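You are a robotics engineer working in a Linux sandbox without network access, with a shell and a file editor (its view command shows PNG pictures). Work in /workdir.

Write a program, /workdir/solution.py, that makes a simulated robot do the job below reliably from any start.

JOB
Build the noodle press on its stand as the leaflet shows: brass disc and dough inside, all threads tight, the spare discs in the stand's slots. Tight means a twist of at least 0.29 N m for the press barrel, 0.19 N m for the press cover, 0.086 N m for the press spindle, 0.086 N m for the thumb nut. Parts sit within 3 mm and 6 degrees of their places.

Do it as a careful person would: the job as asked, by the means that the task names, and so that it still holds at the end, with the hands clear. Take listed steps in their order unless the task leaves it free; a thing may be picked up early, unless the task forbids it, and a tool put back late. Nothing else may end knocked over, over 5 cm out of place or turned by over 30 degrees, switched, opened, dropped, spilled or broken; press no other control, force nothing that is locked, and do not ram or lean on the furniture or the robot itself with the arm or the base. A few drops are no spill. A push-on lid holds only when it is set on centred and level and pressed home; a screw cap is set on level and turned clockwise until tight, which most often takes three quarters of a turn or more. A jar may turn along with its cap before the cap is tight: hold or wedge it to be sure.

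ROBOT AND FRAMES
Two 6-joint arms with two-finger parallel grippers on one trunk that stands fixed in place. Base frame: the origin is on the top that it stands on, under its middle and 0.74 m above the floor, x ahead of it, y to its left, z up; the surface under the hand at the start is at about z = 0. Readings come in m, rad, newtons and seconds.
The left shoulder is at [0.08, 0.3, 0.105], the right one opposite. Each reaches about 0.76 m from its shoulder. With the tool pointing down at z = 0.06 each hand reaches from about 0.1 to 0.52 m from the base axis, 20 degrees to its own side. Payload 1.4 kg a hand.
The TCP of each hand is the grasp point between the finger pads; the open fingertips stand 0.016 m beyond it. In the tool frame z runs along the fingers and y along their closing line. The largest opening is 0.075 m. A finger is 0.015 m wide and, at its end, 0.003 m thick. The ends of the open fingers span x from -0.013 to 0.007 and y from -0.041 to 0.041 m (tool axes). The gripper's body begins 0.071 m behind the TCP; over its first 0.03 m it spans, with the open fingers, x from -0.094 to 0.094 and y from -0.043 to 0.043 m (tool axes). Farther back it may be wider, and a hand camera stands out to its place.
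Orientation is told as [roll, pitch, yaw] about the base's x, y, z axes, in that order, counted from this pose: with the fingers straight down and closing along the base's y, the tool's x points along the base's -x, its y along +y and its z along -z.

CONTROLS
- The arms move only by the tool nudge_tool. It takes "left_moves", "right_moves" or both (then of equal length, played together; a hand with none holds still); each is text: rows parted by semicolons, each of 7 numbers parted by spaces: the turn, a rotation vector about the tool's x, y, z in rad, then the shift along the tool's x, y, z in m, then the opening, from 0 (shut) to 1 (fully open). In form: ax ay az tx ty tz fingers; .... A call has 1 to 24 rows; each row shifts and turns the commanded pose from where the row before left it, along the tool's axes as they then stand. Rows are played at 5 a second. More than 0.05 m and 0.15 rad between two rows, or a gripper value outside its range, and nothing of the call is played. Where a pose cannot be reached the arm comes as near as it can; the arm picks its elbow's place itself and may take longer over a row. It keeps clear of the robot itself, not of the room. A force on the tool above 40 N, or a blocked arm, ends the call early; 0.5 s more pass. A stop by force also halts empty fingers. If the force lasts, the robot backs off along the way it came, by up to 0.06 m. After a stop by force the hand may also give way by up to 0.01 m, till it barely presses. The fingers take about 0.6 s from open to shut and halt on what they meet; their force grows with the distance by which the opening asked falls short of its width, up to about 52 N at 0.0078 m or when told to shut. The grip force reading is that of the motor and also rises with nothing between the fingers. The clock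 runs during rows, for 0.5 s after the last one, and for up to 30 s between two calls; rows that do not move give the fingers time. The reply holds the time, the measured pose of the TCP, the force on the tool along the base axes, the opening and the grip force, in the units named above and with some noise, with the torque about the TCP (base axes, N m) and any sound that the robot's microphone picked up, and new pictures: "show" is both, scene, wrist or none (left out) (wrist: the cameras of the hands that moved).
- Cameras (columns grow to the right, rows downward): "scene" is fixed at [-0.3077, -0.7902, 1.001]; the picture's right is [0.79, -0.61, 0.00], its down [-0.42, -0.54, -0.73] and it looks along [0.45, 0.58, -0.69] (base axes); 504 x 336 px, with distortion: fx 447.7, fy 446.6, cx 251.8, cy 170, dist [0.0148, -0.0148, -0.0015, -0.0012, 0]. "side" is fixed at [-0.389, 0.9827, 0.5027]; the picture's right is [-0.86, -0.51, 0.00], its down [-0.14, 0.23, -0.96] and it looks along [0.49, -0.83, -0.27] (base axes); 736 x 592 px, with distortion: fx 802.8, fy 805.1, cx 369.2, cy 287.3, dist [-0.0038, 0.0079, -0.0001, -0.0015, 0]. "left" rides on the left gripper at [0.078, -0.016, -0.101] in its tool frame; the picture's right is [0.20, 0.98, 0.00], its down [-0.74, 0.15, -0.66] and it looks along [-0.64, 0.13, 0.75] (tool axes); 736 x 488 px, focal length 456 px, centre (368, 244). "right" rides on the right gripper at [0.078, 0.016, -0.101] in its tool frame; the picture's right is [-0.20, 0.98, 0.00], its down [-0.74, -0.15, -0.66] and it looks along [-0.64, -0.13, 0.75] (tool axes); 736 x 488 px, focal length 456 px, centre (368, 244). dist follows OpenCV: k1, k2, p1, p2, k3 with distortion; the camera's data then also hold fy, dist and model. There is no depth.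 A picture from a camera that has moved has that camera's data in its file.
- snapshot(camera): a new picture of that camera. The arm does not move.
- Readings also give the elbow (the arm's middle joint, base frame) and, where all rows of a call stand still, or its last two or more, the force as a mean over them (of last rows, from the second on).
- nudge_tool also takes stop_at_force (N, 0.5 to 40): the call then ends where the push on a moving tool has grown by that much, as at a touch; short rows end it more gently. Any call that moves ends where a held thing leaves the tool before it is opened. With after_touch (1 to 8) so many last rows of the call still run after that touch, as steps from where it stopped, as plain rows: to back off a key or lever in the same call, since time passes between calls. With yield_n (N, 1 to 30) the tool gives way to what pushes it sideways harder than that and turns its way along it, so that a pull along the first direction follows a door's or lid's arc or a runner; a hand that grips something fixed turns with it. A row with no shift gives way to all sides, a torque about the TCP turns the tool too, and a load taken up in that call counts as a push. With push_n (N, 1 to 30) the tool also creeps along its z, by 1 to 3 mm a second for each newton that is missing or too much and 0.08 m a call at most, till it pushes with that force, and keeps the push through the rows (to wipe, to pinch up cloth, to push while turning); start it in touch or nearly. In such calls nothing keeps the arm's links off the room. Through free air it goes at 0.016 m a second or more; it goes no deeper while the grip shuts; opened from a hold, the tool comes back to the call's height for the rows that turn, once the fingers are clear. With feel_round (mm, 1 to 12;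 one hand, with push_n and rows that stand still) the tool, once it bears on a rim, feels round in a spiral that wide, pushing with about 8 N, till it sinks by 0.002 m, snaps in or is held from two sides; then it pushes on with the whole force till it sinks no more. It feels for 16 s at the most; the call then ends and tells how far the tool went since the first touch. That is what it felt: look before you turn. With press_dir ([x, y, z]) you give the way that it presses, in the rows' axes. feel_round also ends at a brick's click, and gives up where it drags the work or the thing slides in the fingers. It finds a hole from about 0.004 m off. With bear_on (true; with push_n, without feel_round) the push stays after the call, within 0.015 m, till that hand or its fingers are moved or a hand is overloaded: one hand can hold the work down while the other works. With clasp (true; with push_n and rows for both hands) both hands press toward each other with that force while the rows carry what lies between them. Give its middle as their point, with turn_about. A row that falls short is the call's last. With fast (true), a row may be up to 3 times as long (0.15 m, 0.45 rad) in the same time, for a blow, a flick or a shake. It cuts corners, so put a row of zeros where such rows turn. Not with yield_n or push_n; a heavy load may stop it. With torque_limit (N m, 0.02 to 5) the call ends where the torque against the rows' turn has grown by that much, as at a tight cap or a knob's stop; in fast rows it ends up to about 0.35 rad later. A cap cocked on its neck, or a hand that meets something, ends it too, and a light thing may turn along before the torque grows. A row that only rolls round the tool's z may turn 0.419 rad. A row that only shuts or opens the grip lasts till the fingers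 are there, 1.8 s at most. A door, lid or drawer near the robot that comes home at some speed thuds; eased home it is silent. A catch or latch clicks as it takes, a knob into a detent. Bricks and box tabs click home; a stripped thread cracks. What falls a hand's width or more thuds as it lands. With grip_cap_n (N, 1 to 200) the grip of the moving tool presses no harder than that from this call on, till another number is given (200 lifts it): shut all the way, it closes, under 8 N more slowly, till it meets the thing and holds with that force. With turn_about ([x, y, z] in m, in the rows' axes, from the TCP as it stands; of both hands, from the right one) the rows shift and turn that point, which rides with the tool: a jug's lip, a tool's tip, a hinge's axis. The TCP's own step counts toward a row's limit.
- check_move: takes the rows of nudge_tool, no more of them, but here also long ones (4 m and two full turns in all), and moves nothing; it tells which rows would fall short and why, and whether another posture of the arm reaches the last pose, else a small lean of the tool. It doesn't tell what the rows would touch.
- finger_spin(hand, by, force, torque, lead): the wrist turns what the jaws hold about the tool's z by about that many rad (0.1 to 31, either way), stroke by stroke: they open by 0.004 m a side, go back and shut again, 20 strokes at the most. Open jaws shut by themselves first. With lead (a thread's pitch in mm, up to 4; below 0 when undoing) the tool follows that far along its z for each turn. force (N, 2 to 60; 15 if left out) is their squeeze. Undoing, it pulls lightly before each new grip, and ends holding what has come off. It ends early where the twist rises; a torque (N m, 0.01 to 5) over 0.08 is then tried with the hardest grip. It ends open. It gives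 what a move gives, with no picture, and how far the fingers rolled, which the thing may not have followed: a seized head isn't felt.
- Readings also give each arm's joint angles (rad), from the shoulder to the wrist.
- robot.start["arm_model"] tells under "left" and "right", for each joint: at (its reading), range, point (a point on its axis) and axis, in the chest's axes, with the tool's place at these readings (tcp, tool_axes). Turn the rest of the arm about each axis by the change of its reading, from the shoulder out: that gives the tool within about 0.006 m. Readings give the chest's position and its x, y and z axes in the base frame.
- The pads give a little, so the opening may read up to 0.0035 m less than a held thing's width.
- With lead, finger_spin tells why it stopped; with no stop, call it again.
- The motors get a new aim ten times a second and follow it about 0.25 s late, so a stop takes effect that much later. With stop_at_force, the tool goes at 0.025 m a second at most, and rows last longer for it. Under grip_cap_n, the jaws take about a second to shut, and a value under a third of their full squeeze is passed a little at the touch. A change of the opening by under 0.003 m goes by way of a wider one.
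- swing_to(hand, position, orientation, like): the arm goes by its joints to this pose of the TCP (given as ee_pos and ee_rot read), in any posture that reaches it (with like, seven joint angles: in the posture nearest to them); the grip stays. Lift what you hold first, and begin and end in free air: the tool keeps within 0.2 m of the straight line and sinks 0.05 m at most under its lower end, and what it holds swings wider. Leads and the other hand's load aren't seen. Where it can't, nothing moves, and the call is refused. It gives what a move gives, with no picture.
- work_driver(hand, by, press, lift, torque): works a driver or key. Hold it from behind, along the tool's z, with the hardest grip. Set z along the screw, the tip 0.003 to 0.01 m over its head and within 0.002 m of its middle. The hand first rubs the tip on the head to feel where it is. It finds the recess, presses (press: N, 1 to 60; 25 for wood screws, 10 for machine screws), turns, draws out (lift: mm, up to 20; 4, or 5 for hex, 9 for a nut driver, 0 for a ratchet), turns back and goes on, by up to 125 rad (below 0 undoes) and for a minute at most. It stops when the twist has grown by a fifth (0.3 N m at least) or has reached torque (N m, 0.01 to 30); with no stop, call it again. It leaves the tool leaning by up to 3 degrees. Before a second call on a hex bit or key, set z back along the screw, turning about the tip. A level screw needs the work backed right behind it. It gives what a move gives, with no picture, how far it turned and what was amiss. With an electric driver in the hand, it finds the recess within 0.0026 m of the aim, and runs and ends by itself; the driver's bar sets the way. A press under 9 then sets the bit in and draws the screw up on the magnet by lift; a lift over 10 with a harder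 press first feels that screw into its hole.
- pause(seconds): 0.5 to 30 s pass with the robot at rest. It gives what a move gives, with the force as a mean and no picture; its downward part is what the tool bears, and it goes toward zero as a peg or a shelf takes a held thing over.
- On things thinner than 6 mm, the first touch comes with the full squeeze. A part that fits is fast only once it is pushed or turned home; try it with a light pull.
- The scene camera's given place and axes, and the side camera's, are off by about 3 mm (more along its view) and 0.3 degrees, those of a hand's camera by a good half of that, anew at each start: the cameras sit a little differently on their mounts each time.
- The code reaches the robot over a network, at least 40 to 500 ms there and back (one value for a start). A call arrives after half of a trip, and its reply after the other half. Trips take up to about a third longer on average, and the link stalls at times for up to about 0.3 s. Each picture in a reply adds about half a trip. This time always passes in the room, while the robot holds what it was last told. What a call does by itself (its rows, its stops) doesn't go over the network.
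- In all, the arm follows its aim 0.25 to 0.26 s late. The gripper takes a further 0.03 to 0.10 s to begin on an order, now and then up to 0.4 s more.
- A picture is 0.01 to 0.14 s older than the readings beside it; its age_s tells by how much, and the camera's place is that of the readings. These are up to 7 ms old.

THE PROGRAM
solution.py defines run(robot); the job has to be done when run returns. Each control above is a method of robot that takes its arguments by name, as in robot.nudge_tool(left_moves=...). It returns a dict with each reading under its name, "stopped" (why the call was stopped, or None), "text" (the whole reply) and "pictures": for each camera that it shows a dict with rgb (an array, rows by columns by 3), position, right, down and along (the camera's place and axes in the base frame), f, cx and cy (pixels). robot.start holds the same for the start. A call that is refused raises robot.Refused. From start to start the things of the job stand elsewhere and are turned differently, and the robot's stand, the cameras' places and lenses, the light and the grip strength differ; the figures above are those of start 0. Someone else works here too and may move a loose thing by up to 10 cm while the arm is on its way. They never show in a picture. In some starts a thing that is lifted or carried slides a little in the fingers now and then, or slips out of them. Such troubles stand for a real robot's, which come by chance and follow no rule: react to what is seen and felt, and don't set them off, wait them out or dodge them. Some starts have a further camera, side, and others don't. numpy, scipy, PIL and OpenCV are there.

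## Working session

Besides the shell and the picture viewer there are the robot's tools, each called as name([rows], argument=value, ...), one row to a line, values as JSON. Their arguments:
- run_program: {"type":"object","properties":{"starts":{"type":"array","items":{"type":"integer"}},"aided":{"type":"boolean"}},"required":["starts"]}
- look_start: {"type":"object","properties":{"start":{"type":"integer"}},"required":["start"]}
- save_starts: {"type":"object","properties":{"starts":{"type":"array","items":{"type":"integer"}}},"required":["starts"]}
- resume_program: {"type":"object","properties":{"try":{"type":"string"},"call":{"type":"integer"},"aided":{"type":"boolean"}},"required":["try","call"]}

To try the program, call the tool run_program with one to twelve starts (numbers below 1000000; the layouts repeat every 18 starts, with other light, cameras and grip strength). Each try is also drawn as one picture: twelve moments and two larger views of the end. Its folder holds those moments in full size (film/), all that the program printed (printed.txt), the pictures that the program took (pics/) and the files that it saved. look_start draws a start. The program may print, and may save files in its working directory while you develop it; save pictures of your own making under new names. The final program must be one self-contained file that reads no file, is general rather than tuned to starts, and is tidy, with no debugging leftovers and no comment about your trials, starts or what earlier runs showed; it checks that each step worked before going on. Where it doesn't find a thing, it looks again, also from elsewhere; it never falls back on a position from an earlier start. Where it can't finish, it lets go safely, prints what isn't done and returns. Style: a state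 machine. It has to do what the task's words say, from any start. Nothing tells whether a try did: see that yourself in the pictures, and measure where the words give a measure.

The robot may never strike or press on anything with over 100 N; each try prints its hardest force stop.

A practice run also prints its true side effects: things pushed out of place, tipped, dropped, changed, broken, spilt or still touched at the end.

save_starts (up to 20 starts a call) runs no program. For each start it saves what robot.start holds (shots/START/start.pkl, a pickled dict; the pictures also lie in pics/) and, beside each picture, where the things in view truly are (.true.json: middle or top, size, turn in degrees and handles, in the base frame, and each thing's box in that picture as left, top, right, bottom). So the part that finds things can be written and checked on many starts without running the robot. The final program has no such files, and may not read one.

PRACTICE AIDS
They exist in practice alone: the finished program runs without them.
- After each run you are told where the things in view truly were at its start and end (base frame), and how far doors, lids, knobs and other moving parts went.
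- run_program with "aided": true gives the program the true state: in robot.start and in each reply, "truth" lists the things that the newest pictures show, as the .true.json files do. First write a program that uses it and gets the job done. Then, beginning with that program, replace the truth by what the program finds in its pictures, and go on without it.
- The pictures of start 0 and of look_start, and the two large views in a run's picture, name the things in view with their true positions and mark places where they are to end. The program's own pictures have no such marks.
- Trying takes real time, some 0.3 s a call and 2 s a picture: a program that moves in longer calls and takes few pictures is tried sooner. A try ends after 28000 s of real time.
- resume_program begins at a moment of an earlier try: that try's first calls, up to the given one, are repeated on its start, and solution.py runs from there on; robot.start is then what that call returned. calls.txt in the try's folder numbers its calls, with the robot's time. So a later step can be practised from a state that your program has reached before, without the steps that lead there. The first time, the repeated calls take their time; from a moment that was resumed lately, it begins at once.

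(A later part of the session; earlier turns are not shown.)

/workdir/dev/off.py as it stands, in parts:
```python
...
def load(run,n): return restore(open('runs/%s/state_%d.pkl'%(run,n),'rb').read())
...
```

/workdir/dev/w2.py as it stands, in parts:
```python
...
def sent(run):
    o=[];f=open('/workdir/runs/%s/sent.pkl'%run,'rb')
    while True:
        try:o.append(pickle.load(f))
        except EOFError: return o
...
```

run_program(starts=[216,217,219,220,223,224,228,225], aided=true)

```text
start 216: the program ran to its end; ended at 1994 s after 1118 calls; force stops 0; side effects: none; picture: runs/060_start216/film.png
truly, at the start (base frame, m): six-sided ring middle [0.361, 0.138, 0.02], turned 96.0 degrees; brass disc middle [0.3, 0.065, 0.021], turned -90.0 degrees; steel disc middle [0.201, -0.13, 0.035], turned 180.0 degrees; copper disc middle [0.201, -0.07, 0.035], turned 180.0 degrees; black disc middle [0.201, -0.1, 0.035], turned 180.0 degrees; dough roll middle [0.164, -0.029, 0.04], turned 9.0 degrees; piston middle [0.335, 0.242, 0.012], turned -42.0 degrees; cross handle middle [0.245, -0.355, 0.025], turned 0.0 degrees; press barrel middle [0.232, 0.253, 0.043], turned 74.0 degrees; press cover middle [0.147, -0.206, 0.021], turned -12.0 degrees; press spindle middle [0.375, -0.355, 0.064], turned -90.0 degrees; thumb nut middle [0.206, -0.308, 0.022], turned 70.0 degrees; egg pakoda middle [0.394, 0.371, 0.025], turned -60.0 degrees; red chutney pot middle [0.478, 0.371, 0.026], turned -90.0 degrees; egg pakoda middle [0.318, 0.371, 0.025], turned 160.0 degrees; platter middle [0.4, 0.41, 0.006], turned -90.0 degrees
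truly, at the end (base frame, m): six-sided ring middle [0.33, -0.075, 0.046], turned 86.0 degrees; brass disc middle [0.33, -0.075, 0.042], turned -109.0 degrees; steel disc middle [0.329, -0.141, 0.061], turned 0.0 degrees; copper disc middle [0.331, -0.172, 0.061], turned 0.0 degrees; black disc middle [0.329, -0.202, 0.061], turned -173.0 degrees; dough roll middle [0.331, -0.075, 0.071], turned -13.0 degrees; piston middle [0.33, -0.074, 0.11], turned -88.0 degrees; cross handle middle [0.33, -0.075, 0.209], turned 131.0 degrees; press barrel middle [0.33, -0.075, 0.085], turned -147.0 degrees; press cover middle [0.33, -0.075, 0.13], turned 91.0 degrees; press spindle middle [0.33, -0.075, 0.174], turned -57.0 degrees; thumb nut middle [0.33, -0.075, 0.224], turned -159.0 degrees; egg pakoda middle [0.318, 0.371, 0.025], turned 160.0 degrees; egg pakoda middle [0.394, 0.371, 0.025], turned -60.0 degrees; egg pakoda middle [0.318, 0.449, 0.025], turned 90.0 degrees; platter middle [0.4, 0.41, 0.006], turned -90.0 degrees
The press is built.

start 217: the program ran to its end; ended at 1708 s after 1060 calls; force stops 0; side effects: none; picture: runs/060_start217/film.png
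truly, at the start (base frame, m): six-sided ring middle [0.268, 0.303, 0.02], turned -175.0 degrees; brass disc middle [0.35, 0.215, 0.021], turned -90.0 degrees; steel disc middle [0.251, 0.02, 0.035], turned -180.0 degrees; copper disc middle [0.251, 0.08, 0.035], turned 180.0 degrees; black disc middle [0.251, 0.05, 0.035], turned 180.0 degrees; dough roll middle [0.422, 0.393, 0.028], turned -56.0 degrees; piston middle [0.154, 0.2, 0.012], turned -20.0 degrees; cross handle middle [0.295, -0.205, 0.025], turned 0.0 degrees; press barrel middle [0.287, 0.378, 0.043], turned -86.0 degrees; press cover middle [0.153, -0.073, 0.013], turned 166.0 degrees; press spindle middle [0.425, -0.205, 0.064], turned -90.0 degrees; thumb nut middle [0.273, -0.043, 0.022], turned 153.0 degrees; egg pakoda middle [0.368, 0.521, 0.025], turned 160.0 degrees; egg pakoda middle [0.444, 0.521, 0.025], turned -60.0 degrees; bamboo parts board middle [0.34, 0.05, 0.02], turned -90.0 degrees; red chutney pot middle [0.528, 0.521, 0.026], turned -90.0 degrees
truly, at the end (base frame, m): six-sided ring middle [0.381, 0.075, 0.046], turned 86.0 degrees; brass disc middle [0.381, 0.076, 0.042], turned -112.0 degrees; steel disc middle [0.379, 0.009, 0.061], turned 0.0 degrees; copper disc middle [0.38, -0.021, 0.061], turned -1.0 degrees; black disc middle [0.379, -0.051, 0.061], turned 180.0 degrees; dough roll middle [0.38, 0.076, 0.071], turned -100.0 degrees; piston middle [0.381, 0.075, 0.11], turned -50.0 degrees; cross handle middle [0.381, 0.075, 0.209], turned 92.0 degrees; press barrel middle [0.381, 0.075, 0.085], turned 79.0 degrees; press cover middle [0.381, 0.075, 0.13], turned 76.0 degrees; press spindle middle [0.381, 0.075, 0.174], turned -83.0 degrees; thumb nut middle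 [0.381, 0.075, 0.224], turned 169.0 degrees; egg pakoda middle [0.368, 0.521, 0.025], turned 160.0 degrees; egg pakoda middle [0.444, 0.521, 0.025], turned -60.0 degrees; bamboo parts board middle [0.34, 0.05, 0.02], turned -90.0 degrees; press stand middle [0.38, 0.03, 0.031], turned -91.0 degrees
Setback in pick: stopped in row 5 (left hand): the held thing left the tool; the commanded pose is now the measured one
The press is built.

start 219: the program ran to its end; ended at 1690 s after 1105 calls; force stops 0; side effects: none; picture: runs/060_start219/film.png
truly, at the start (base frame, m): six-sided ring middle [0.131, -0.102, 0.014], turned 51.0 degrees; brass disc middle [0.3, 0.165, 0.021], turned -90.0 degrees; steel disc middle [0.201, -0.03, 0.035], turned -180.0 degrees; copper disc middle [0.201, 0.03, 0.035], turned -180.0 degrees; black disc middle [0.201, 0.0, 0.035], turned -180.0 degrees; dough roll middle [0.138, 0.167, 0.028], turned 48.0 degrees; piston middle [0.263, 0.32, 0.012], turned 94.0 degrees; cross handle middle [0.245, -0.255, 0.025], turned 0.0 degrees; press barrel middle [0.366, 0.193, 0.055], turned 70.0 degrees; press cover middle [0.277, -0.338, 0.013], turned -45.0 degrees; press spindle middle [0.375, -0.255, 0.064], turned -90.0 degrees; thumb nut middle [0.414, 0.043, 0.022], turned 21.0 degrees; egg pakoda middle [0.394, 0.471, 0.025], turned -60.0 degrees; egg pakoda middle [0.318, 0.471, 0.025], turned 160.0 degrees; red chutney pot middle [0.478, 0.471, 0.026], turned -90.0 degrees; platter middle [0.4, 0.51, 0.006], turned -90.0 degrees
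truly, at the end (base frame, m): six-sided ring middle [0.332, 0.026, 0.046], turned 86.0 degrees; brass disc middle [0.331, 0.026, 0.042], turned -20.0 degrees; steel disc middle [0.331, -0.041, 0.061], turned 180.0 degrees; copper disc middle [0.33, -0.071, 0.061], turned 180.0 degrees; black disc middle [0.329, -0.101, 0.061], turned 179.0 degrees; cross handle middle [0.331, 0.026, 0.209], turned 20.0 degrees; press barrel middle [0.332, 0.026, 0.085], turned -105.0 degrees; press cover middle [0.332, 0.026, 0.13], turned -60.0 degrees; press spindle middle [0.332, 0.026, 0.174], turned -67.0 degrees; egg pakoda middle [0.318, 0.471, 0.025], turned 160.0 degrees; egg pakoda middle [0.394, 0.471, 0.025], turned -60.0 degrees; red chutney pot middle [0.478, 0.471, 0.026], turned -90.0 degrees; platter middle [0.4, 0.51, 0.006], turned -90.0 degrees; egg pakoda middle [0.318, 0.549, 0.025], turned 90.0 degrees; egg pakoda middle [0.394, 0.549, 0.025], turned -130.0 degrees; press stand middle [0.331, -0.019, 0.031], turned -91.0 degrees
The press is built.

start 220: the program ran to its end; ended at 2130 s after 1156 calls; force stops 0; side effects: none; picture: runs/060_start220/film.png
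truly, at the start (base frame, m): six-sided ring middle [0.439, 0.089, 0.02], turned 94.0 degrees; brass disc middle [0.35, 0.115, 0.021], turned -90.0 degrees; steel disc middle [0.251, -0.08, 0.035], turned 180.0 degrees; copper disc middle [0.251, -0.02, 0.035], turned 180.0 degrees; black disc middle [0.251, -0.05, 0.035], turned 180.0 degrees; dough roll middle [0.25, 0.18, 0.04], turned -33.0 degrees; piston middle [0.356, 0.293, 0.012], turned -34.0 degrees; cross handle middle [0.295, -0.305, 0.025], turned 0.0 degrees; press barrel middle [0.494, 0.209, 0.043], turned 92.0 degrees; press cover middle [0.189, -0.234, 0.02], turned 49.0 degrees; press spindle middle [0.425, -0.305, 0.064], turned -90.0 degrees; thumb nut middle [0.449, -0.372, 0.01], turned -83.0 degrees; egg pakoda middle [0.368, 0.421, 0.025], turned 160.0 degrees; egg pakoda middle [0.444, 0.421, 0.025], turned -60.0 degrees; red chutney pot middle [0.528, 0.421, 0.026], turned -90.0 degrees; platter middle [0.45, 0.46, 0.006], turned -90.0 degrees
truly, at the end (base frame, m): six-sided ring middle [0.38, -0.025, 0.046], turned 85.0 degrees; brass disc middle [0.379, -0.025, 0.042], turned -110.0 degrees; steel disc middle [0.379, -0.093, 0.061], turned 180.0 degrees; copper disc middle [0.379, -0.122, 0.061], turned 180.0 degrees; black disc middle [0.377, -0.152, 0.061], turned 179.0 degrees; dough roll middle [0.379, -0.026, 0.071], turned -63.0 degrees; piston middle [0.38, -0.025, 0.11], turned -77.0 degrees; cross handle middle [0.379, -0.026, 0.209], turned 33.0 degrees; press barrel middle [0.38, -0.025, 0.085], turned -99.0 degrees; press cover middle [0.38, -0.025, 0.13], turned 148.0 degrees; press spindle middle [0.38, -0.025, 0.174], turned -56.0 degrees; thumb nut middle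 [0.38, -0.025, 0.224], turned 65.0 degrees; egg pakoda middle [0.368, 0.421, 0.025], turned 160.0 degrees; egg pakoda middle [0.444, 0.421, 0.025], turned -60.0 degrees; egg pakoda middle [0.368, 0.499, 0.025], turned 90.0 degrees; platter middle [0.45, 0.46, 0.006], turned -90.0 degrees
Setback in pick: stopped in row 6 (left hand): the held thing left the tool; the commanded pose is now the measured one
Setback in pick: the press cover lies the other way up
Setback in pick: the press cover lies the other way up
The press is built.

start 223: the program ran to its end; ended at 1916 s after 1130 calls; force stops 0; side effects: none; picture: runs/060_start223/film.png
truly, at the start (base frame, m): six-sided ring middle [0.204, 0.11, 0.018], turned -72.0 degrees; brass disc middle [0.35, 0.115, 0.021], turned -90.0 degrees; steel disc middle [0.251, -0.08, 0.035], turned 180.0 degrees; copper disc middle [0.251, -0.02, 0.035], turned 180.0 degrees; black disc middle [0.251, -0.05, 0.035], turned 180.0 degrees; dough roll middle [0.405, 0.178, 0.04], turned -19.0 degrees; piston middle [0.177, -0.091, 0.012], turned -18.0 degrees; cross handle middle [0.295, -0.305, 0.025], turned 0.0 degrees; press barrel middle [0.193, 0.269, 0.043], turned 60.0 degrees; press cover middle [0.487, -0.351, 0.019], turned 5.0 degrees; press spindle middle [0.425, -0.305, 0.064], turned -90.0 degrees; thumb nut middle [0.465, -0.185, 0.022], turned -173.0 degrees; egg pakoda middle [0.368, 0.421, 0.025], turned 160.0 degrees; egg pakoda middle [0.444, 0.421, 0.025], turned -60.0 degrees; red chutney pot middle [0.528, 0.421, 0.026], turned -90.0 degrees; platter middle [0.45, 0.46, 0.006], turned -90.0 degrees
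truly, at the end (base frame, m): six-sided ring middle [0.38, -0.025, 0.046], turned -94.0 degrees; brass disc middle [0.379, -0.025, 0.042], turned -110.0 degrees; steel disc middle [0.379, -0.091, 0.061], turned 180.0 degrees; copper disc middle [0.38, -0.122, 0.061], turned 180.0 degrees; black disc middle [0.38, -0.153, 0.061], turned -180.0 degrees; dough roll middle [0.379, -0.025, 0.071], turned -37.0 degrees; piston middle [0.38, -0.026, 0.11], turned 12.0 degrees; cross handle middle [0.38, -0.025, 0.209], turned 20.0 degrees; press barrel middle [0.38, -0.025, 0.085], turned -132.0 degrees; press cover middle [0.38, -0.025, 0.13], turned -74.0 degrees; press spindle middle [0.38, -0.025, 0.174], turned -68.0 degrees; thumb nut middle [0.38, -0.025, 0.224], turned -125.0 degrees; egg pakoda middle [0.368, 0.421, 0.025], turned 160.0 degrees; egg pakoda middle [0.444, 0.421, 0.025], turned -60.0 degrees; egg pakoda middle [0.368, 0.499, 0.025], turned 90.0 degrees; press stand middle [0.38, -0.07, 0.031], turned -90.0 degrees
Setback in pick: the cross handle isn't where it was
The press is built.

start 224: the program ran to its end; ended at 2050 s after 1086 calls; force stops 0; side effects: none; picture: runs/060_start224/film.png
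truly, at the start (base frame, m): six-sided ring middle [0.407, 0.162, 0.017], turned 145.0 degrees; brass disc middle [0.35, 0.015, 0.021], turned -90.0 degrees; steel disc middle [0.251, -0.18, 0.035], turned -180.0 degrees; copper disc middle [0.251, -0.12, 0.035], turned -180.0 degrees; black disc middle [0.251, -0.15, 0.035], turned -180.0 degrees; dough roll middle [0.302, 0.204, 0.028], turned 4.0 degrees; piston middle [0.16, -0.064, 0.012], turned -142.0 degrees; cross handle middle [0.295, -0.405, 0.025], turned 0.0 degrees; press barrel middle [0.187, 0.186, 0.024], turned 28.0 degrees; press cover middle [0.331, -0.484, 0.013], turned 125.0 degrees; press spindle middle [0.425, -0.405, 0.064], turned -90.0 degrees; thumb nut middle [0.509, -0.435, 0.01], turned 115.0 degrees; egg pakoda middle [0.368, 0.321, 0.025], turned 160.0 degrees; egg pakoda middle [0.444, 0.321, 0.025], turned -60.0 degrees; platter middle [0.45, 0.36, 0.006], turned -90.0 degrees; egg pakoda middle [0.368, 0.399, 0.025], turned 90.0 degrees
truly, at the end (base frame, m): six-sided ring middle [0.381, -0.125, 0.046], turned 25.0 degrees; brass disc middle [0.38, -0.125, 0.042], turned -109.0 degrees; steel disc middle [0.381, -0.191, 0.061], turned -1.0 degrees; copper disc middle [0.38, -0.221, 0.061], turned -1.0 degrees; black disc middle [0.378, -0.251, 0.061], turned 179.0 degrees; dough roll middle [0.382, -0.124, 0.071], turned -28.0 degrees; piston middle [0.381, -0.124, 0.11], turned -174.0 degrees; cross handle middle [0.381, -0.125, 0.209], turned 134.0 degrees; press barrel middle [0.381, -0.125, 0.085], turned -1.0 degrees; press cover middle [0.381, -0.125, 0.13], turned 95.0 degrees; press spindle middle [0.381, -0.125, 0.174], turned -55.0 degrees; thumb nut middle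 [0.381, -0.125, 0.224], turned 179.0 degrees; egg pakoda middle [0.368, 0.321, 0.025], turned 160.0 degrees; egg pakoda middle [0.368, 0.399, 0.025], turned 90.0 degrees; press stand middle [0.38, -0.17, 0.031], turned -91.0 degrees; egg pakoda middle [0.444, 0.321, 0.025], turned -60.0 degrees
Setback in pick: stopped in row 5 (right hand): the held thing left the tool; the commanded pose is now the measured one
The press is built.

start 228: the program ran to its end; ended at 1935 s after 1128 calls; force stops 0; side effects: none; picture: runs/060_start228/film.png
truly, at the start (base frame, m): six-sided ring middle [0.176, 0.132, 0.02], turned -86.0 degrees; brass disc middle [0.3, 0.165, 0.021], turned -90.0 degrees; steel disc middle [0.201, -0.03, 0.035], turned 180.0 degrees; copper disc middle [0.201, 0.03, 0.035], turned 180.0 degrees; black disc middle [0.201, 0.0, 0.035], turned 180.0 degrees; dough roll middle [0.236, 0.354, 0.028], turned -145.0 degrees; piston middle [0.371, 0.35, 0.012], turned 178.0 degrees; cross handle middle [0.245, -0.255, 0.025], turned 0.0 degrees; press barrel middle [0.317, 0.357, 0.024], turned -2.0 degrees; press cover middle [0.435, -0.32, 0.019], turned -36.0 degrees; press spindle middle [0.375, -0.255, 0.064], turned -90.0 degrees; thumb nut middle [0.142, -0.186, 0.01], turned 79.0 degrees; egg pakoda middle [0.394, 0.471, 0.025], turned -60.0 degrees; red chutney pot middle [0.478, 0.471, 0.026], turned -90.0 degrees; egg pakoda middle [0.318, 0.471, 0.025], turned 160.0 degrees; platter middle [0.4, 0.51, 0.006], turned -90.0 degrees
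truly, at the end (base frame, m): six-sided ring middle [0.33, 0.026, 0.046], turned -94.0 degrees; brass disc middle [0.33, 0.026, 0.042], turned -109.0 degrees; steel disc middle [0.33, -0.041, 0.061], turned -1.0 degrees; copper disc middle [0.33, -0.071, 0.061], turned 180.0 degrees; black disc middle [0.33, -0.101, 0.061], turned 179.0 degrees; dough roll middle [0.329, 0.027, 0.071], turned 122.0 degrees; piston middle [0.331, 0.026, 0.11], turned 117.0 degrees; cross handle middle [0.33, 0.026, 0.209], turned 117.0 degrees; press barrel middle [0.33, 0.026, 0.085], turned 116.0 degrees; press cover middle [0.33, 0.026, 0.13], turned -69.0 degrees; press spindle middle [0.33, 0.026, 0.174], turned -70.0 degrees; thumb nut middle [0.33, 0.026, 0.224], turned 173.0 degrees; egg pakoda middle [0.318, 0.471, 0.025], turned 160.0 degrees; egg pakoda middle [0.394, 0.471, 0.025], turned -60.0 degrees; red chutney pot middle [0.478, 0.471, 0.026], turned -90.0 degrees; platter middle [0.4, 0.51, 0.006], turned -90.0 degrees
Setback in pick: the left arm fell short
The press is built.

start 225: the program ran to its end; ended at 1939 s after 1147 calls; force stops 0; side effects: none; picture: runs/060_start225/film.png
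truly, at the start (base frame, m): six-sided ring middle [0.222, 0.198, 0.02], turned 30.0 degrees; brass disc middle [0.3, 0.065, 0.021], turned -90.0 degrees; steel disc middle [0.201, -0.13, 0.035], turned 180.0 degrees; copper disc middle [0.201, -0.07, 0.035], turned 180.0 degrees; black disc middle [0.201, -0.1, 0.035], turned 180.0 degrees; dough roll middle [0.13, -0.002, 0.028], turned -149.0 degrees; piston middle [0.388, 0.061, 0.024], turned -144.0 degrees; cross handle middle [0.245, -0.355, 0.025], turned 0.0 degrees; press barrel middle [0.316, 0.23, 0.043], turned -91.0 degrees; press cover middle [0.246, -0.29, 0.025], turned -156.0 degrees; press spindle middle [0.375, -0.355, 0.064], turned -90.0 degrees; thumb nut middle [0.395, -0.433, 0.01], turned 60.0 degrees; egg pakoda middle [0.394, 0.371, 0.025], turned -60.0 degrees; red chutney pot middle [0.478, 0.371, 0.026], turned -90.0 degrees; egg pakoda middle [0.318, 0.371, 0.025], turned 160.0 degrees; platter middle [0.4, 0.41, 0.006], turned -90.0 degrees
truly, at the end (base frame, m): six-sided ring middle [0.331, -0.075, 0.046], turned -34.0 degrees; brass disc middle [0.33, -0.075, 0.042], turned -109.0 degrees; steel disc middle [0.329, -0.142, 0.061], turned 0.0 degrees; copper disc middle [0.329, -0.172, 0.061], turned 180.0 degrees; black disc middle [0.33, -0.202, 0.061], turned 180.0 degrees; dough roll middle [0.329, -0.076, 0.071], turned -178.0 degrees; piston middle [0.331, -0.075, 0.11], turned -145.0 degrees; cross handle middle [0.331, -0.075, 0.209], turned 128.0 degrees; press barrel middle [0.331, -0.075, 0.085], turned 82.0 degrees; press cover middle [0.331, -0.075, 0.13], turned 67.0 degrees; press spindle middle [0.331, -0.075, 0.174], turned -58.0 degrees; thumb nut middle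 [0.331, -0.075, 0.224], turned -10.0 degrees; egg pakoda middle [0.318, 0.371, 0.025], turned 160.0 degrees; egg pakoda middle [0.394, 0.371, 0.025], turned -60.0 degrees; egg pakoda middle [0.318, 0.449, 0.025], turned 90.0 degrees; platter middle [0.4, 0.41, 0.006], turned -90.0 degrees
Setback in pick: the thumb nut lies the other way up
Setback in pick: the thumb nut lies the other way up
The press is built.
```

```bash
cd /workdir && cat dev/F.sh && for s in 217 220 224 228 225; do echo "--- $s"; grep -B7 -A1 SETBACK runs/060_start$s/log.txt | grep -v "creep\|way " | cut -c1-170; done
```

```text
#!/bin/bash
sed 's/ real [0-9]*//; s/  */ /g; s/np.float64//; s/array//; s/\([0-9]\.[0-9][0-9]\)[0-9]*/\1/g; s/^ //' | cut -d' ' -f1,3- | cut -c1-${1:-130}
--- 217
 287   434 cal left 0.83 22 [-0.1  -0.31 -0.18 -0.02  0.03 -0.01]
 287   434 refit dough roll 0.66 84 [-0.56 -0.45  0.26 -0.06  0.12 -0.29]
 293   444   !! stopped in row 5 (left hand): the held thing left the tool; the commanded pose is now the measured one
 293   444 SETBACK stopped in row 5 (left hand): the held thing left the tool; the commanded pose is now the measured one
 293   444 == recover dough roll real 1177
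--- 220
 185   297 refit press barrel 0.57 250 [ 0.16 -0.21 -0.17 -0.06  0.05 -0.26]
 190   304 width 45.60 44.60
 191   307   !! stopped in row 6 (left hand): the held thing left the tool; the commanded pose is now the measured one
 191   307 SETBACK stopped in row 6 (left hand): the held thing left the tool; the commanded pose is now the measured one
 191   307 == recover press barrel real 950
--
 409   694 grasp right grip 3 pitch 5.60 total 1.80 take 0.77 min 0.77 0.30 relays 0
 415   706 cal right 0.53 107 [ 1.29 -0.02  0.09  0.06  0.12 -0.15]
 415   706 refit press cover 0.50 269 [-0.19 -0.24  0.15  1.89  0.24  0.43]
 417   710 cal right 0.45 51 [ 0.21  0.27  0.2  -0.01  0.08  0.08]
 417   710 refit press cover 0.40 269 [ 0.79 -0.3  -1.06 -3.59 -1.85 -0.91]
 417   710 == recover press cover real 1506
 420   716 == find press cover real 1509
 420   716 == pick press cover real 1509
 420   716 grasp right grip 16 pitch 14.03 total 5.92 take 0.97 min 0.67 0.30 relays 45
 424   726 cal right 0.54 78 [ 0.75 -0.13 -0.14  0.01  0.07 -0.1 ]
 424   726 refit press cover 0.79 80 [-0.59  0.35 -2.99  0.19  1.05 -0.18]
 424   726 == recover press cover real 1523
--- 224
 323   585 cal right 0.85 17 [ 0.    0.03  0.03  0.   -0.03  0.03]
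 323   585 refit dough roll 0.65 84 [-0.77 -0.37  0.09  0.02  0.04  0.74]
 329   596   !! stopped in row 5 (right hand): the held thing left the tool; the commanded pose is now the measured one
 329   596 SETBACK stopped in row 5 (right hand): the held thing left the tool; the commanded pose is now the measured one
 329   596 == recover dough roll real 1344
--- 228
 785  1325 grasp left grip 11 pitch 45.00 total 4.00 take 3.83 min 2.33 0.17 relays 0
 786  1325   guard left hand would fall short: row 24 (row 24: the arm would meet the robot's body; short by 0.008 m and 0.0 rad; no clear posture reaches the last pose f
 786  1325 grasp left grip 9 pitch 30.00 total 4.04 take 3.74 min 2.33 0.17 relays 0
 790  1331 cal left 0.42 304 [ 0.42  0.32  1.2   0.21  0.13 -0.06]
 790  1331 refit thumb nut 0.58 141 [-1.55  0.74  0.7  -0.65 -0.62  0.17]
 791  1334   !! left hand out of reach, approached as far as the arm can: row 4 (row 4: the arm would meet the robot's body; short by 0.007 m and 0.0 rad)
 792  1335 SETBACK the left arm fell short
 792  1335 == recover thumb nut real 2224
--- 225
 772  1250 grasp right grip 16 pitch 30.00 total 8.26 take 1.33 min 0.86 0.15 relays 45
 779  1269 cal right 0.55 147 [ 0.37  0.21 -0.02  0.06 -0.05 -0.05]
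 779  1269 refit thumb nut 0.64 162 [-0.77  0.42 -2.1   0.49  0.78  0.23]
 781  1272 cal right 0.50 130 [-0.64 -1.23  0.03 -0.06  0.12 -0.29]
 781  1272 refit thumb nut 0.54 165 [ 0.78  1.14 -0.23 -0.02 -0.06  0.36]
 781  1272 == recover thumb nut real 2101
 784  1278 == find thumb nut real 2105
 784  1278 == pick thumb nut real 2105
 784  1278 grasp right grip 9 pitch 29.24 total 1.46 take 1.15 min 0.95 0.15 relays 0
 788  1284 cal right 0.70 31 [ 0.11 -0.35  0.06 -0.    0.03 -0.07]
 788  1284 refit thumb nut 0.45 141 [ 1.5  -4.08  3.06  1.03  0.26 -0.12]
 788  1284 == recover thumb nut real 2111
```

View /workdir/runs/060_start219/film.png

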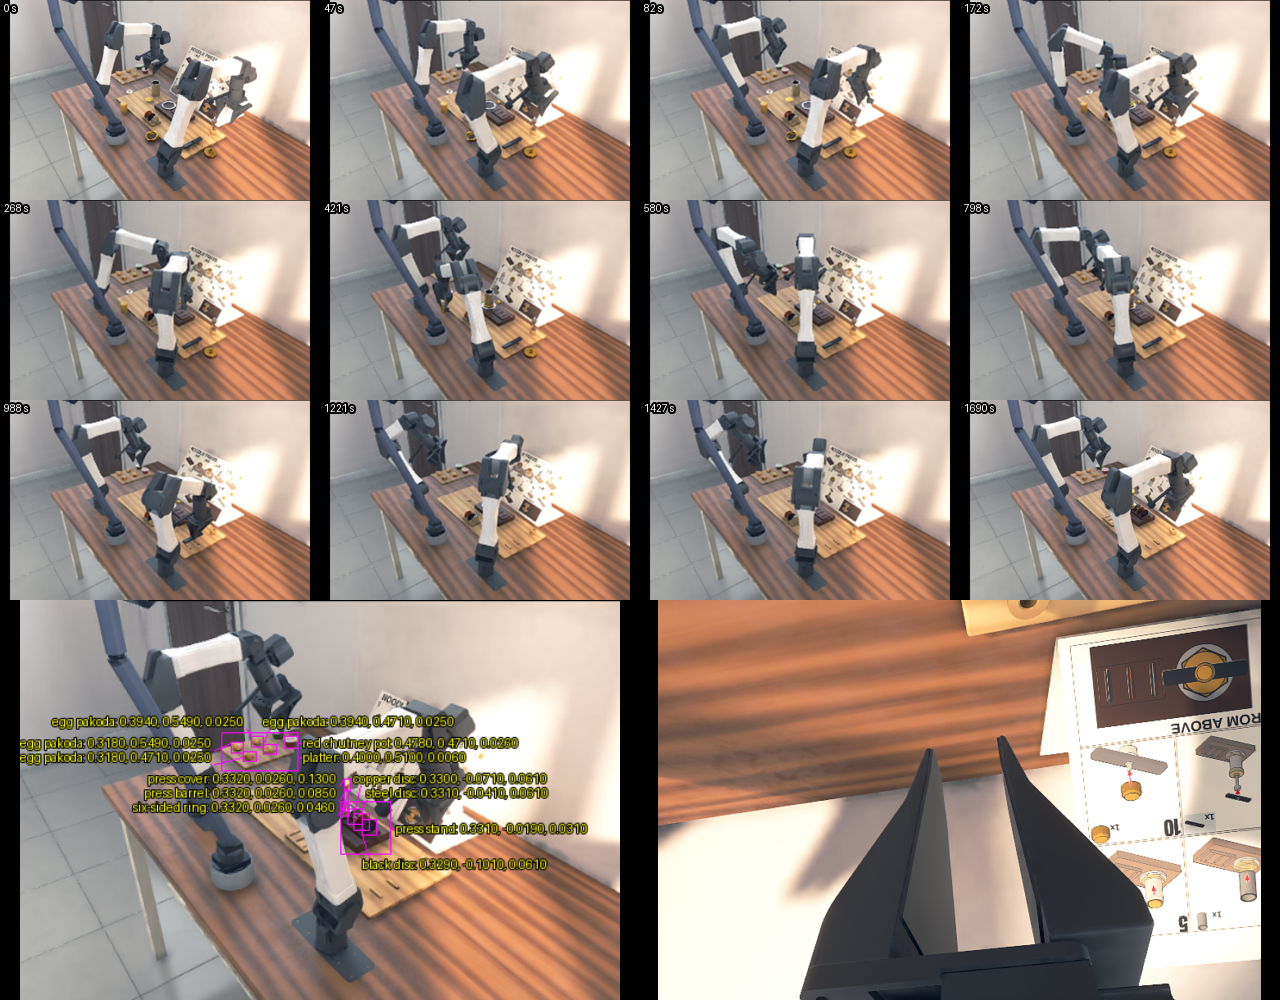

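```bash
cd /workdir && grep TRUTH runs/060_start219/log.txt | grep "umb nut" | tail -1 | cut -c1-200; python3 - <<'EOF'
import pickle,glob
for f in sorted(glob.glob('runs/060*/sent.pkl')):
    R=[]
    with open(f,'rb') as h:
        try:
            while 1: R.append(pickle.load(h))
        except EOFError: pass
    T={int(l.split()[0]):float(l.split()[1]) for l in open(f.replace('sent.pkl','calls.txt')) if l[0].isdigit()}
    n0=[int(l.split()[0]) for l in open(f.replace('sent.pkl','log.txt')) if '== pick dough' in l][0]
    n1=[r[0] for r in R if r[2]=='dough roll'][-1]
    o=['%d(%.1fs) %.1f/%.1f'%(r[0],T[r[0]]-T[r[0]-1],r[8]['grip_width']*1e3,r[8]['grasp_force']) for r in R if n0<r[0]<=n1 and r[8]['grip_width']<0.04]
    print(f[9:17],*o[:5],'...',o[-1])
EOF
sed -n 90,140p dev/harness.py
```

```text
 954  1469   TRUTH umb nut [331  26 214 233] yaw 97 tilt 0 s stand [331 -19  12  49] yaw -91 tilt 0 ed ring [332  26  38  54] yaw 86 tilt 0 spindle [331  26 122 225] yaw -67 tilt 0 s cover [332  26 11
start216 283(3.2s) 32.1/3.3 284(2.1s) 32.1/2.9 287(2.8s) 32.1/3.2 289(2.5s) 32.1/3.0 297(3.0s) 32.1/2.7 ... 313(1.1s) 32.1/2.9
start217 293(3.6s) 32.8/0.1 294(0.9s) 30.0/4.9 308(2.9s) 33.6/1.1 310(2.9s) 31.2/3.4 311(2.0s) 31.2/2.6 ... 341(0.9s) 31.2/2.8
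start219 304(3.3s) 33.1/3.0 305(1.9s) 33.1/2.7 308(3.0s) 33.1/3.1 310(2.2s) 33.1/2.4 318(2.6s) 33.1/3.4 ... 335(0.8s) 33.1/2.3
start220 326(3.2s) 32.0/4.1 327(2.1s) 32.0/3.3 330(3.1s) 32.0/3.6 332(2.7s) 32.0/3.4 340(2.9s) 32.0/3.9 ... 356(1.1s) 32.0/3.0
start223 287(2.9s) 31.8/3.1 288(2.0s) 31.8/3.7 291(3.0s) 31.8/3.3 293(2.2s) 31.8/3.3 301(2.6s) 31.8/2.7 ... 316(0.9s) 31.8/3.1
start224 329(3.6s) 30.4/5.2 330(1.2s) 30.2/4.7 344(3.3s) 31.9/2.2 345(2.1s) 31.9/2.8 348(4.2s) 31.9/2.9 ... 374(1.2s) 31.9/2.4
start225 302(3.5s) 31.4/4.6 303(2.0s) 31.2/4.5 306(3.2s) 31.2/4.6 308(2.7s) 31.2/4.3 316(2.8s) 31.2/4.1 ... 333(1.0s) 31.2/4.5
start228 310(3.0s) 31.5/4.3 311(2.0s) 31.5/4.3 314(4.2s) 31.5/4.2 316(2.3s) 31.5/4.2 324(2.8s) 31.5/4.0 ... 341(1.0s) 31.5/3.7
def send_(s,commands,**k):
    before=s.angles
    try: return _send(s,commands,**k)
    finally:
        with open('sent.pkl','ab') as f: pickle.dump((P_.n,s.hand,getattr(s,'load',None),STATE_[0],np.array(commands),before,s.angles,s.aim,{q:s.reply[s.hand+'_'+q] for q in('wrist_force','torque','grip_width','grasp_force')}),f)
Arm.send=send_
def run(robot):
    global P_
    P_=Proxy(robot)
    try:
        if 'STATE' in globals(): job,state=restore(base64.b64decode(STATE))
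        else: job=Job(P_); state=job.wake
        job.run(state)
    except Exception: dbg(traceback.format_exc()); print(LOG[-1][-200:])
    dbg('real',time.time()-T0,'cpu',time.process_time())
```

```bash
cd /workdir && cat src/65_eyes.py
```

```text
# Reach, bearing, height, pitch and yaw of the poses from which each hand sees all of its side.
SURVEY = [(0.22, -35, 0.165, 0, 0), (0.2, -60, 0.165, 0, 0), (0.33, -45, 0.17, 25, 0),
          (0.33, -65, 0.15, 5, 60), (0.36, -70, 0.16, 10, 0), (0.22, -30, 0.165, 0, -50),
          (0.16, -15, 0.16, 0, 0), (0.22, 20, 0.165, 0, -50), (0.22, 45, 0.165, 0, -100),
          (0.35, -10, 0.17, 15, -60), (0.3, 0, 0.155, 0, 0), (0.22, -5, 0.165, 0, 50)]
GROUND = [tile for tile in grid(0.56, TILE) + [0.04, 0.04, 0]
          if tile[0] > 0 and abs(tile[1]) < 0.55
          and min(norm((tile - shoulder(hand))[:2]) for hand in SIDE) < 0.53]
SURELY, LIKELY, PERHAPS = 0.36, 0.25, 0.2  # how well the pictures show a part that is sought


class Eyes:
    """What both hands' cameras tell about the room, the hands themselves and their loads."""

    def __init__(self, room, arms):
        self.room, self.arms, self.thorough = room, arms, False

    def loads(self):
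        return [(KINDS[arm.load].pinched, arm.tool @ arm.held) for arm in self.arms if arm.load]

    def besides(self, things):
        """All else, which may hide these things."""
        return self.loads() + [other for other in self.room.things()
                               if not any(other[1] is place for _, place in things)]

    def aligned(self, view, things, doubt, pivot):
        """The view with its camera placed by these things, and the doubt that remains."""
        fit = trace([view], Group(things), np.eye(4), doubt, pivot, self.besides(things))
        dbg("  aligned", fit.score, fit.count, twist_between(np.eye(4), fit.place, pivot) / U)
        view = copy(view)
        view.camera = inv(fit.place) @ view.camera
        return view, inv(fit.information + inv(doubt))

    def from_parent(self, view, step):
        entry = step.entry(self.room)
        view, doubt = self.aligned(view, self.room.press([step.name]), spread(2, 0.25), entry)
        play = spread([1, 1, 0.3], 0.05)
        return self.aligned(view, [step.bearer(self.room)], doubt + play, entry)

    def look(self, arm):
        """Takes a picture, and learns from the board and the press where the hand truly is."""
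        view, things = arm.look(), [(BOARD, self.room.board)] + self.room.press()
        doubt, pivot = arm.calibration.doubt(arm.angles, arm.lean), arm.tool[:3, 3]
        others, landmarks, view.blockers = self.besides(things), Group(things), [arm.other.body()]
        if np.sqrt(np.trace(doubt[3:, 3:])) > 0.7 * DEG:
            fit = search([view], landmarks, np.eye(4), 0.6 * doubt, pivot, others, 6, 6000)
        else:
            fit = trace([view], landmarks, np.eye(4), 2 * doubt, pivot, others)
        dbg("cal", arm.hand, fit.score, fit.count, twist_between(arm.tool, inv(fit.place) @ arm.tool) / U)
        if fit.score > 0.36 and fit.count > 60:
            arm.calibration.learn(arm.angles, arm.lean, inv(fit.place) @ arm.tool, fit.information)
        view.camera = arm.tool @ arm.mount
        return view

    def survey(self):
        """Pictures of all the ground in reach."""
        views = []
        for arm in self.arms:
            arm.other.park()
            arm.opening, taken = 0, []
            for where in SURVEY:
                if arm.travel_to_best([arm.polar(*where)], [0]):
                    taken.append((self.look(arm), arm.angles, arm.lean))
            for view, angles, lean in taken:
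                view.camera = arm.calibration.tool(angles, lean) @ arm.mount
                views.append(view)
        leaflet, rate = find_leaflet(views, self.room.board)
        dbg("leaflet", rate, (inv(self.room.board) @ leaflet)[:3, 3])
        if rate > 0.15:
            self.room.leaflets = [leaflet]
        return views

    def look_around(self, spot, distances=(0.27, 0.3, 0.33), floor=0.11):
        """Pictures of a spot from three sides."""
        arm = min(self.arms, key=lambda arm: norm(spot - shoulder(arm.hand)))
        arm.other.park()
        arm.opening = 0
        return [self.look(arm) for yaws in ((-80, -60, -40), (-15, 0, 15), (40, 60, 80))
                if arm.view_from(spot, distances, (-8, 0, 8, 16, 25), yaws, slant=27, floor=floor)]

    def find(self, name, views, tiles):
        """Seeks a part in these pictures: at first only on bare ground and in its common attitudes.
        Tells how well they show it, and its pose."""
        known, attitudes = self.room.things([name])[2:], all_attitudes(name)
        if not self.thorough:
            known += [(FIXTURES, self.room.board), (STAND, self.room.stand)]
            attitudes = ATTITUDES[name]
        found = sighting([view.without(known) for view in views], self.room, name, tiles, attitudes)
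        dbg("find", name, found[0], found[1] is not None and (apply(found[1], KINDS[name].middle) / MM, tilt(found[1]) / DEG))
        tell(name)
        return found

    def seek(self, name, views, tiles, least=0.0):
        """The same, with a closer look if the pictures leave a doubt."""
        rate, place = self.find(name, views, tiles)
        if least < rate < SURELY:
            spot = apply(place, KINDS[name].middle)
            return self.find(name, self.look_around(spot) + views, tiles)
        return rate, place

    def seek_lost(self):
        """Looks for each lost part where it last was, and then everywhere."""
        room, found = self.room, dict.fromkeys(self.room.lost, (0, None))
        for name, last in list(room.lost.items()):
            if last is not None:
                spot = apply(last, KINDS[name].middle) * [1, 1, 0]
                views = self.look_around(spot + room.ground(spot[None]) * Z)
                found[name] = self.seek(name, views, spot + grid(1.5 * TILE, TILE), PERHAPS)
                if found[name][0] > SURELY:
                    room.put(name, found[name][1])
        views = self.survey() if room.lost else []
        for name in list(room.lost):
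            rate, place = max(found[name], self.seek(name, views, GROUND), key=lambda pair: pair[0])
            if rate > LIKELY:
                room.put(name, place)
        self.thorough = True

    def refit(self, name, view, shift_mm, turn_deg):
        """Measures a part anew from near by; it counts as lost if it isn't there."""
        room, place, middle = self.room, self.room.places[name], self.room.middle(name)
        firm = 0.2 if norm(lean_of(place)) < 2 * DEG else 1
        doubt = spread(shift_mm * np.array([1, 1, firm]), turn_deg * np.array([firm, firm, 1]))
        fit = search([view], KINDS[name].shape, place, doubt, middle, room.things([name]))
        dbg("refit", name, fit.score, fit.count, twist_between(place, fit.place, middle) / U)
        show("refit", [view], [(KINDS[name].shape, fit.place)])
        if fit.count > 30 and fit.score < 0.3:
            room.lose(name)
            raise Setback("the %s isn't where it was" % name)
        if other_way_up([view], name, fit.place, room.things([name])) > 0.035:
            room.put(name, room.lowered(KINDS[name], fit.place @ KINDS[name].over))
            raise Setback("the %s lies the other way up" % name)
        room.put(name, fit.place)

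    def see_load(self, arm, view):
        """Sees whether a part has slid between the fingers, and tells how well it shows."""
        shape, guess, pad = KINDS[arm.load].pinched, arm.tool @ arm.held, apply(arm.tool, PAD)
        still = Fit([view], shape, guess, spread(0.7, 0.25), (5, 3, 2), self.room.things(), pad)
        slid = search([view], shape, guess, spread([2, 0.2, 2], [0.2, 3, 0.2], arm.tool), pad,
                      self.room.things())
        fit = slid if slid.merit > still.merit + 0.08 else still
        dbg("in hand", fit.score, fit.count, twist_between(arm.held, inv(arm.tool) @ fit.place, PAD) / U, "gain", slid.merit - still.merit, "width", arm.width / MM)
        show("held", [view], [(shape, fit.place)])
        arm.held = inv(arm.tool) @ fit.place
        return fit.score

    def track_stand(self, views):
        """Sees whether the stand has slid on the board."""
        room, centre, board = self.room, self.room.stand[:3, 3], [(BOARD, self.room.board)]
        slide, others = spread([3, 3, 0.5], [0.15, 0.15, 1.5]), self.besides(board)
        views = [self.aligned(view, room.press(), slide, centre)[0] for view in views]
        still = Fit(views, Group(board), np.eye(4), spread(0.3, 0.15), (4, 2), others, centre)
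        slid = search(views, Group(board), np.eye(4), slide, centre, others)
        move = twist_between(slid.place, np.eye(4), centre) * [1, 1, 0, 0, 0, 1]
        dbg("stand", still.merit, slid.merit, slid.count, move / U, "was", (inv(room.board) @ room.stand)[:2, 3] / MM)
        tell("press stand")
        if slid.merit > max(still.merit + 0.1, 0.3):
            room.move_stand(twisted(np.eye(4), move, centre))

    def sight(self, step, shape, guess, doubt, views):
        """Where these pictures show a part on or over the press, each measured from the part's
        parent, and how well they show it."""
        room, mouth = self.room, step.entry(self.room)
        fits, twists, weights, trusts = [], [], [], []
        for view in views:
            view, camera = self.from_parent(view, step)
            fit = search([view], shape, guess, doubt + camera, mouth, room.things([step.name]))
            twist, depth = twist_between(guess, fit.place, mouth), np.r_[mouth - view.eye, 0, 0, 0]
            fits.append(fit)
            twists.append(twist)
            weights.append(inv(camera + inv(fit.information + inv(3 * doubt)) + spread(0.3, 0.7)
                               + np.outer(depth, depth) * 0.02 ** 2))
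            trusts.append(np.clip(fit.score - 0.27 - twist @ inv(doubt + camera) @ twist / 300,
                                  0.001, 0.15))
            dbg("  sight", fit.score, fit.count, twist / U, trusts[-1])
            show("sight", [view], [(shape, fit.place), step.bearer(room)])
        weights = [weight * trust / max(trusts) for weight, trust in zip(weights, trusts)]
        twist = np.linalg.solve(inv(4 * doubt) + sum(weights), sum(map(np.dot, weights, twists)))
        dbg("sighted", twist / U)
        return (twisted(guess, twist, mouth),
                np.average([fit.merit for fit in fits], 0, [fit.count + 1 for fit in fits]))

    def locate(self, step, guess, views):
        """The same for a part that has been let go. A thread keeps it on its parent's axis."""
        if not step.thread:
            return self.sight(step, step.kind.shape, guess, spread([1.2, 1.2, 2], 0.8), views)
        views = [self.from_parent(view, step)[0] for view in views]
        fits = [Fit(views, step.kind.shape, guess, spread([0.3, 0.3, 3], 0.03), (4, 2),
                    self.room.things([step.name]), start=shifted(guess, rise * MM * Z))
                for rise in range(-6, 7, 2)]
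        fit = max(fits, key=lambda fit: fit.merit)
        return fit.place, fit.merit

    def seated(self, step, views, seat):
        """Whether a part sits in its place."""
        if step.name in INNER:
            return self.inside(step, [self.from_parent(view, step)[0] for view in views], seat)
        place, merit = self.locate(step, seat, views)
        miss = twist_between(seat, place, apply(seat, step.kind.middle))
        dbg("seated", merit, miss / U)
        return merit > 0.24 and norm(miss[:3]) < 3.5 * MM and norm(miss[3:]) < 6 * DEG

    def inside(self, step, views, seat):
        """Whether the brass disc shows its holes, the dough hides them, or the piston lies on the
        dough, with nothing sticking out of the barrel."""
        room, shape, others = self.room, step.kind.shape, self.room.things([step.name])
        brass = seat if step.name == BRASS else room.places[BRASS]
        holes = holes_in_place(views[0], apply(brass, 2 * MM * Z))
        if step.name == BRASS:
            return holes >= 27
        rises = np.linspace(10 * MM - 2 * step.kind.middle[2], 0, 5) + step.mouth - step.seat
        sunk, *proud = (Fit(views, shape, place, spread(1.5, 1.5), (6, 4, 2), others).merit
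                        for place in shifted(seat, np.outer([0, *rises], Z)))
        barrel = Fit(views, *step.bearer(room), spread(0.5, 0.3), (3, 2),
                     room.things([step.name, BARREL]))
        dbg("proud", np.array(proud), "sunk", sunk, "barrel", barrel.merit)
        shown = holes < 20 if step.name == DOUGH else sunk > 0.2
        return shown and max(proud) < 0.42 and barrel.merit > 0.25

    def square_views(self, arm, top):
        return [self.look(arm) for yaws in ((-45, -35, -25), (-10, 0, 10), (25, 35, 45))
                if arm.view_from(top, (0.12, 0.14, 0.17, 0.2), (20, 27, 35, 45), yaws, slant=21)]

    def see_square(self, arm):
        """Measures which way the spindle's square points."""
        place = self.room.places[SPINDLE]
        top = apply(place, SQUARE.high * Z)
        rest = [(Shape(*(prism for prism in KINDS[SPINDLE].shape.prisms if prism is not SQUARE)),
                 place)]
        views = [self.aligned(view, rest, spread(2, 0.2), top)[0]
                 for view in self.square_views(arm, top)]
        keep("square", views, place)
        fits = [Fit(views, Shape(SQUARE), turned, spread(0.1, [0.01, 0.01, 1.5]), (2,), rest, top)
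                for turned in place @ about(Z, np.arange(0, 90, 3) * DEG)]
        fit = max(fits, key=lambda fit: fit.merit)
        dbg("square", wrap(heading(fit.place[:3, 0]), np.pi / 2) / DEG, fit.merit, (100 * np.array([f.merit for f in fits])).astype(int))
        show("square", views, [(Shape(SQUARE), fit.place)] + rest, 0.02)
        tell(SPINDLE)
        if fit.merit < 0.15:
            raise Setback("the spindle's square isn't in sight")
        self.room.put(SPINDLE, pose(place[:3, 3]) @ about(Z, heading(fit.place[:3, 0])))
```

```bash
cd /workdir && grep -c "other way up" runs/0[2-6]*/printed.txt | grep -v ":0" ; grep -n -A16 "^def other_way_up" src/60_find.py; grep -n "other_way_up" src/*.py; grep -h "way up" runs/0[3-6]*/log.txt | grep -v SETBACK | head -3
```

```text
runs/037_start169/printed.txt:1
runs/060_start220/printed.txt:2
runs/060_start225/printed.txt:2
71:def other_way_up(views, name, place, others=()):
72-    """By how much the pictures show a part better if it is turned over."""
73-    kind, gain, count = KINDS[name], 0, 40
74-    for view in views if name in (RING, PISTON, COVER, NUT) else []:
75-        for sign, guess in ((-2, place), (2, place @ kind.over)):
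76-            fit = search([view], kind.shape, guess, spread(2.5, 1.5), apply(guess, kind.middle),
77-                         others, 3, 600)
78-            fit.score += 0.25 * bore_shows(view, fit.place) if name == NUT else 0
79-            gain, count = gain + sign * fit.evidence, count + fit.count
80-    return gain / count
81-
82-
83-def barrel_top(place, room):
84-    """The barrel's ends look alike. Its top is taken to point the way it last did, or at first
85-    upward or outward, until the other end fails to take the ring's thread."""
86-    last, middle = room.lost.get(BARREL), apply(place, KINDS[BARREL].middle)
87-    top = 2 * Z + unit(middle - room.stand[:3, 3]) if last is None else last[:3, 2]
src/60_find.py:71:def other_way_up(views, name, place, others=()):
src/60_find.py:101:    if other_way_up(views, name, place) > 0.02 * place[2, 2]:
src/65_eyes.py:129:        if other_way_up([view], name, fit.place, room.things([name])) > 0.035:
```

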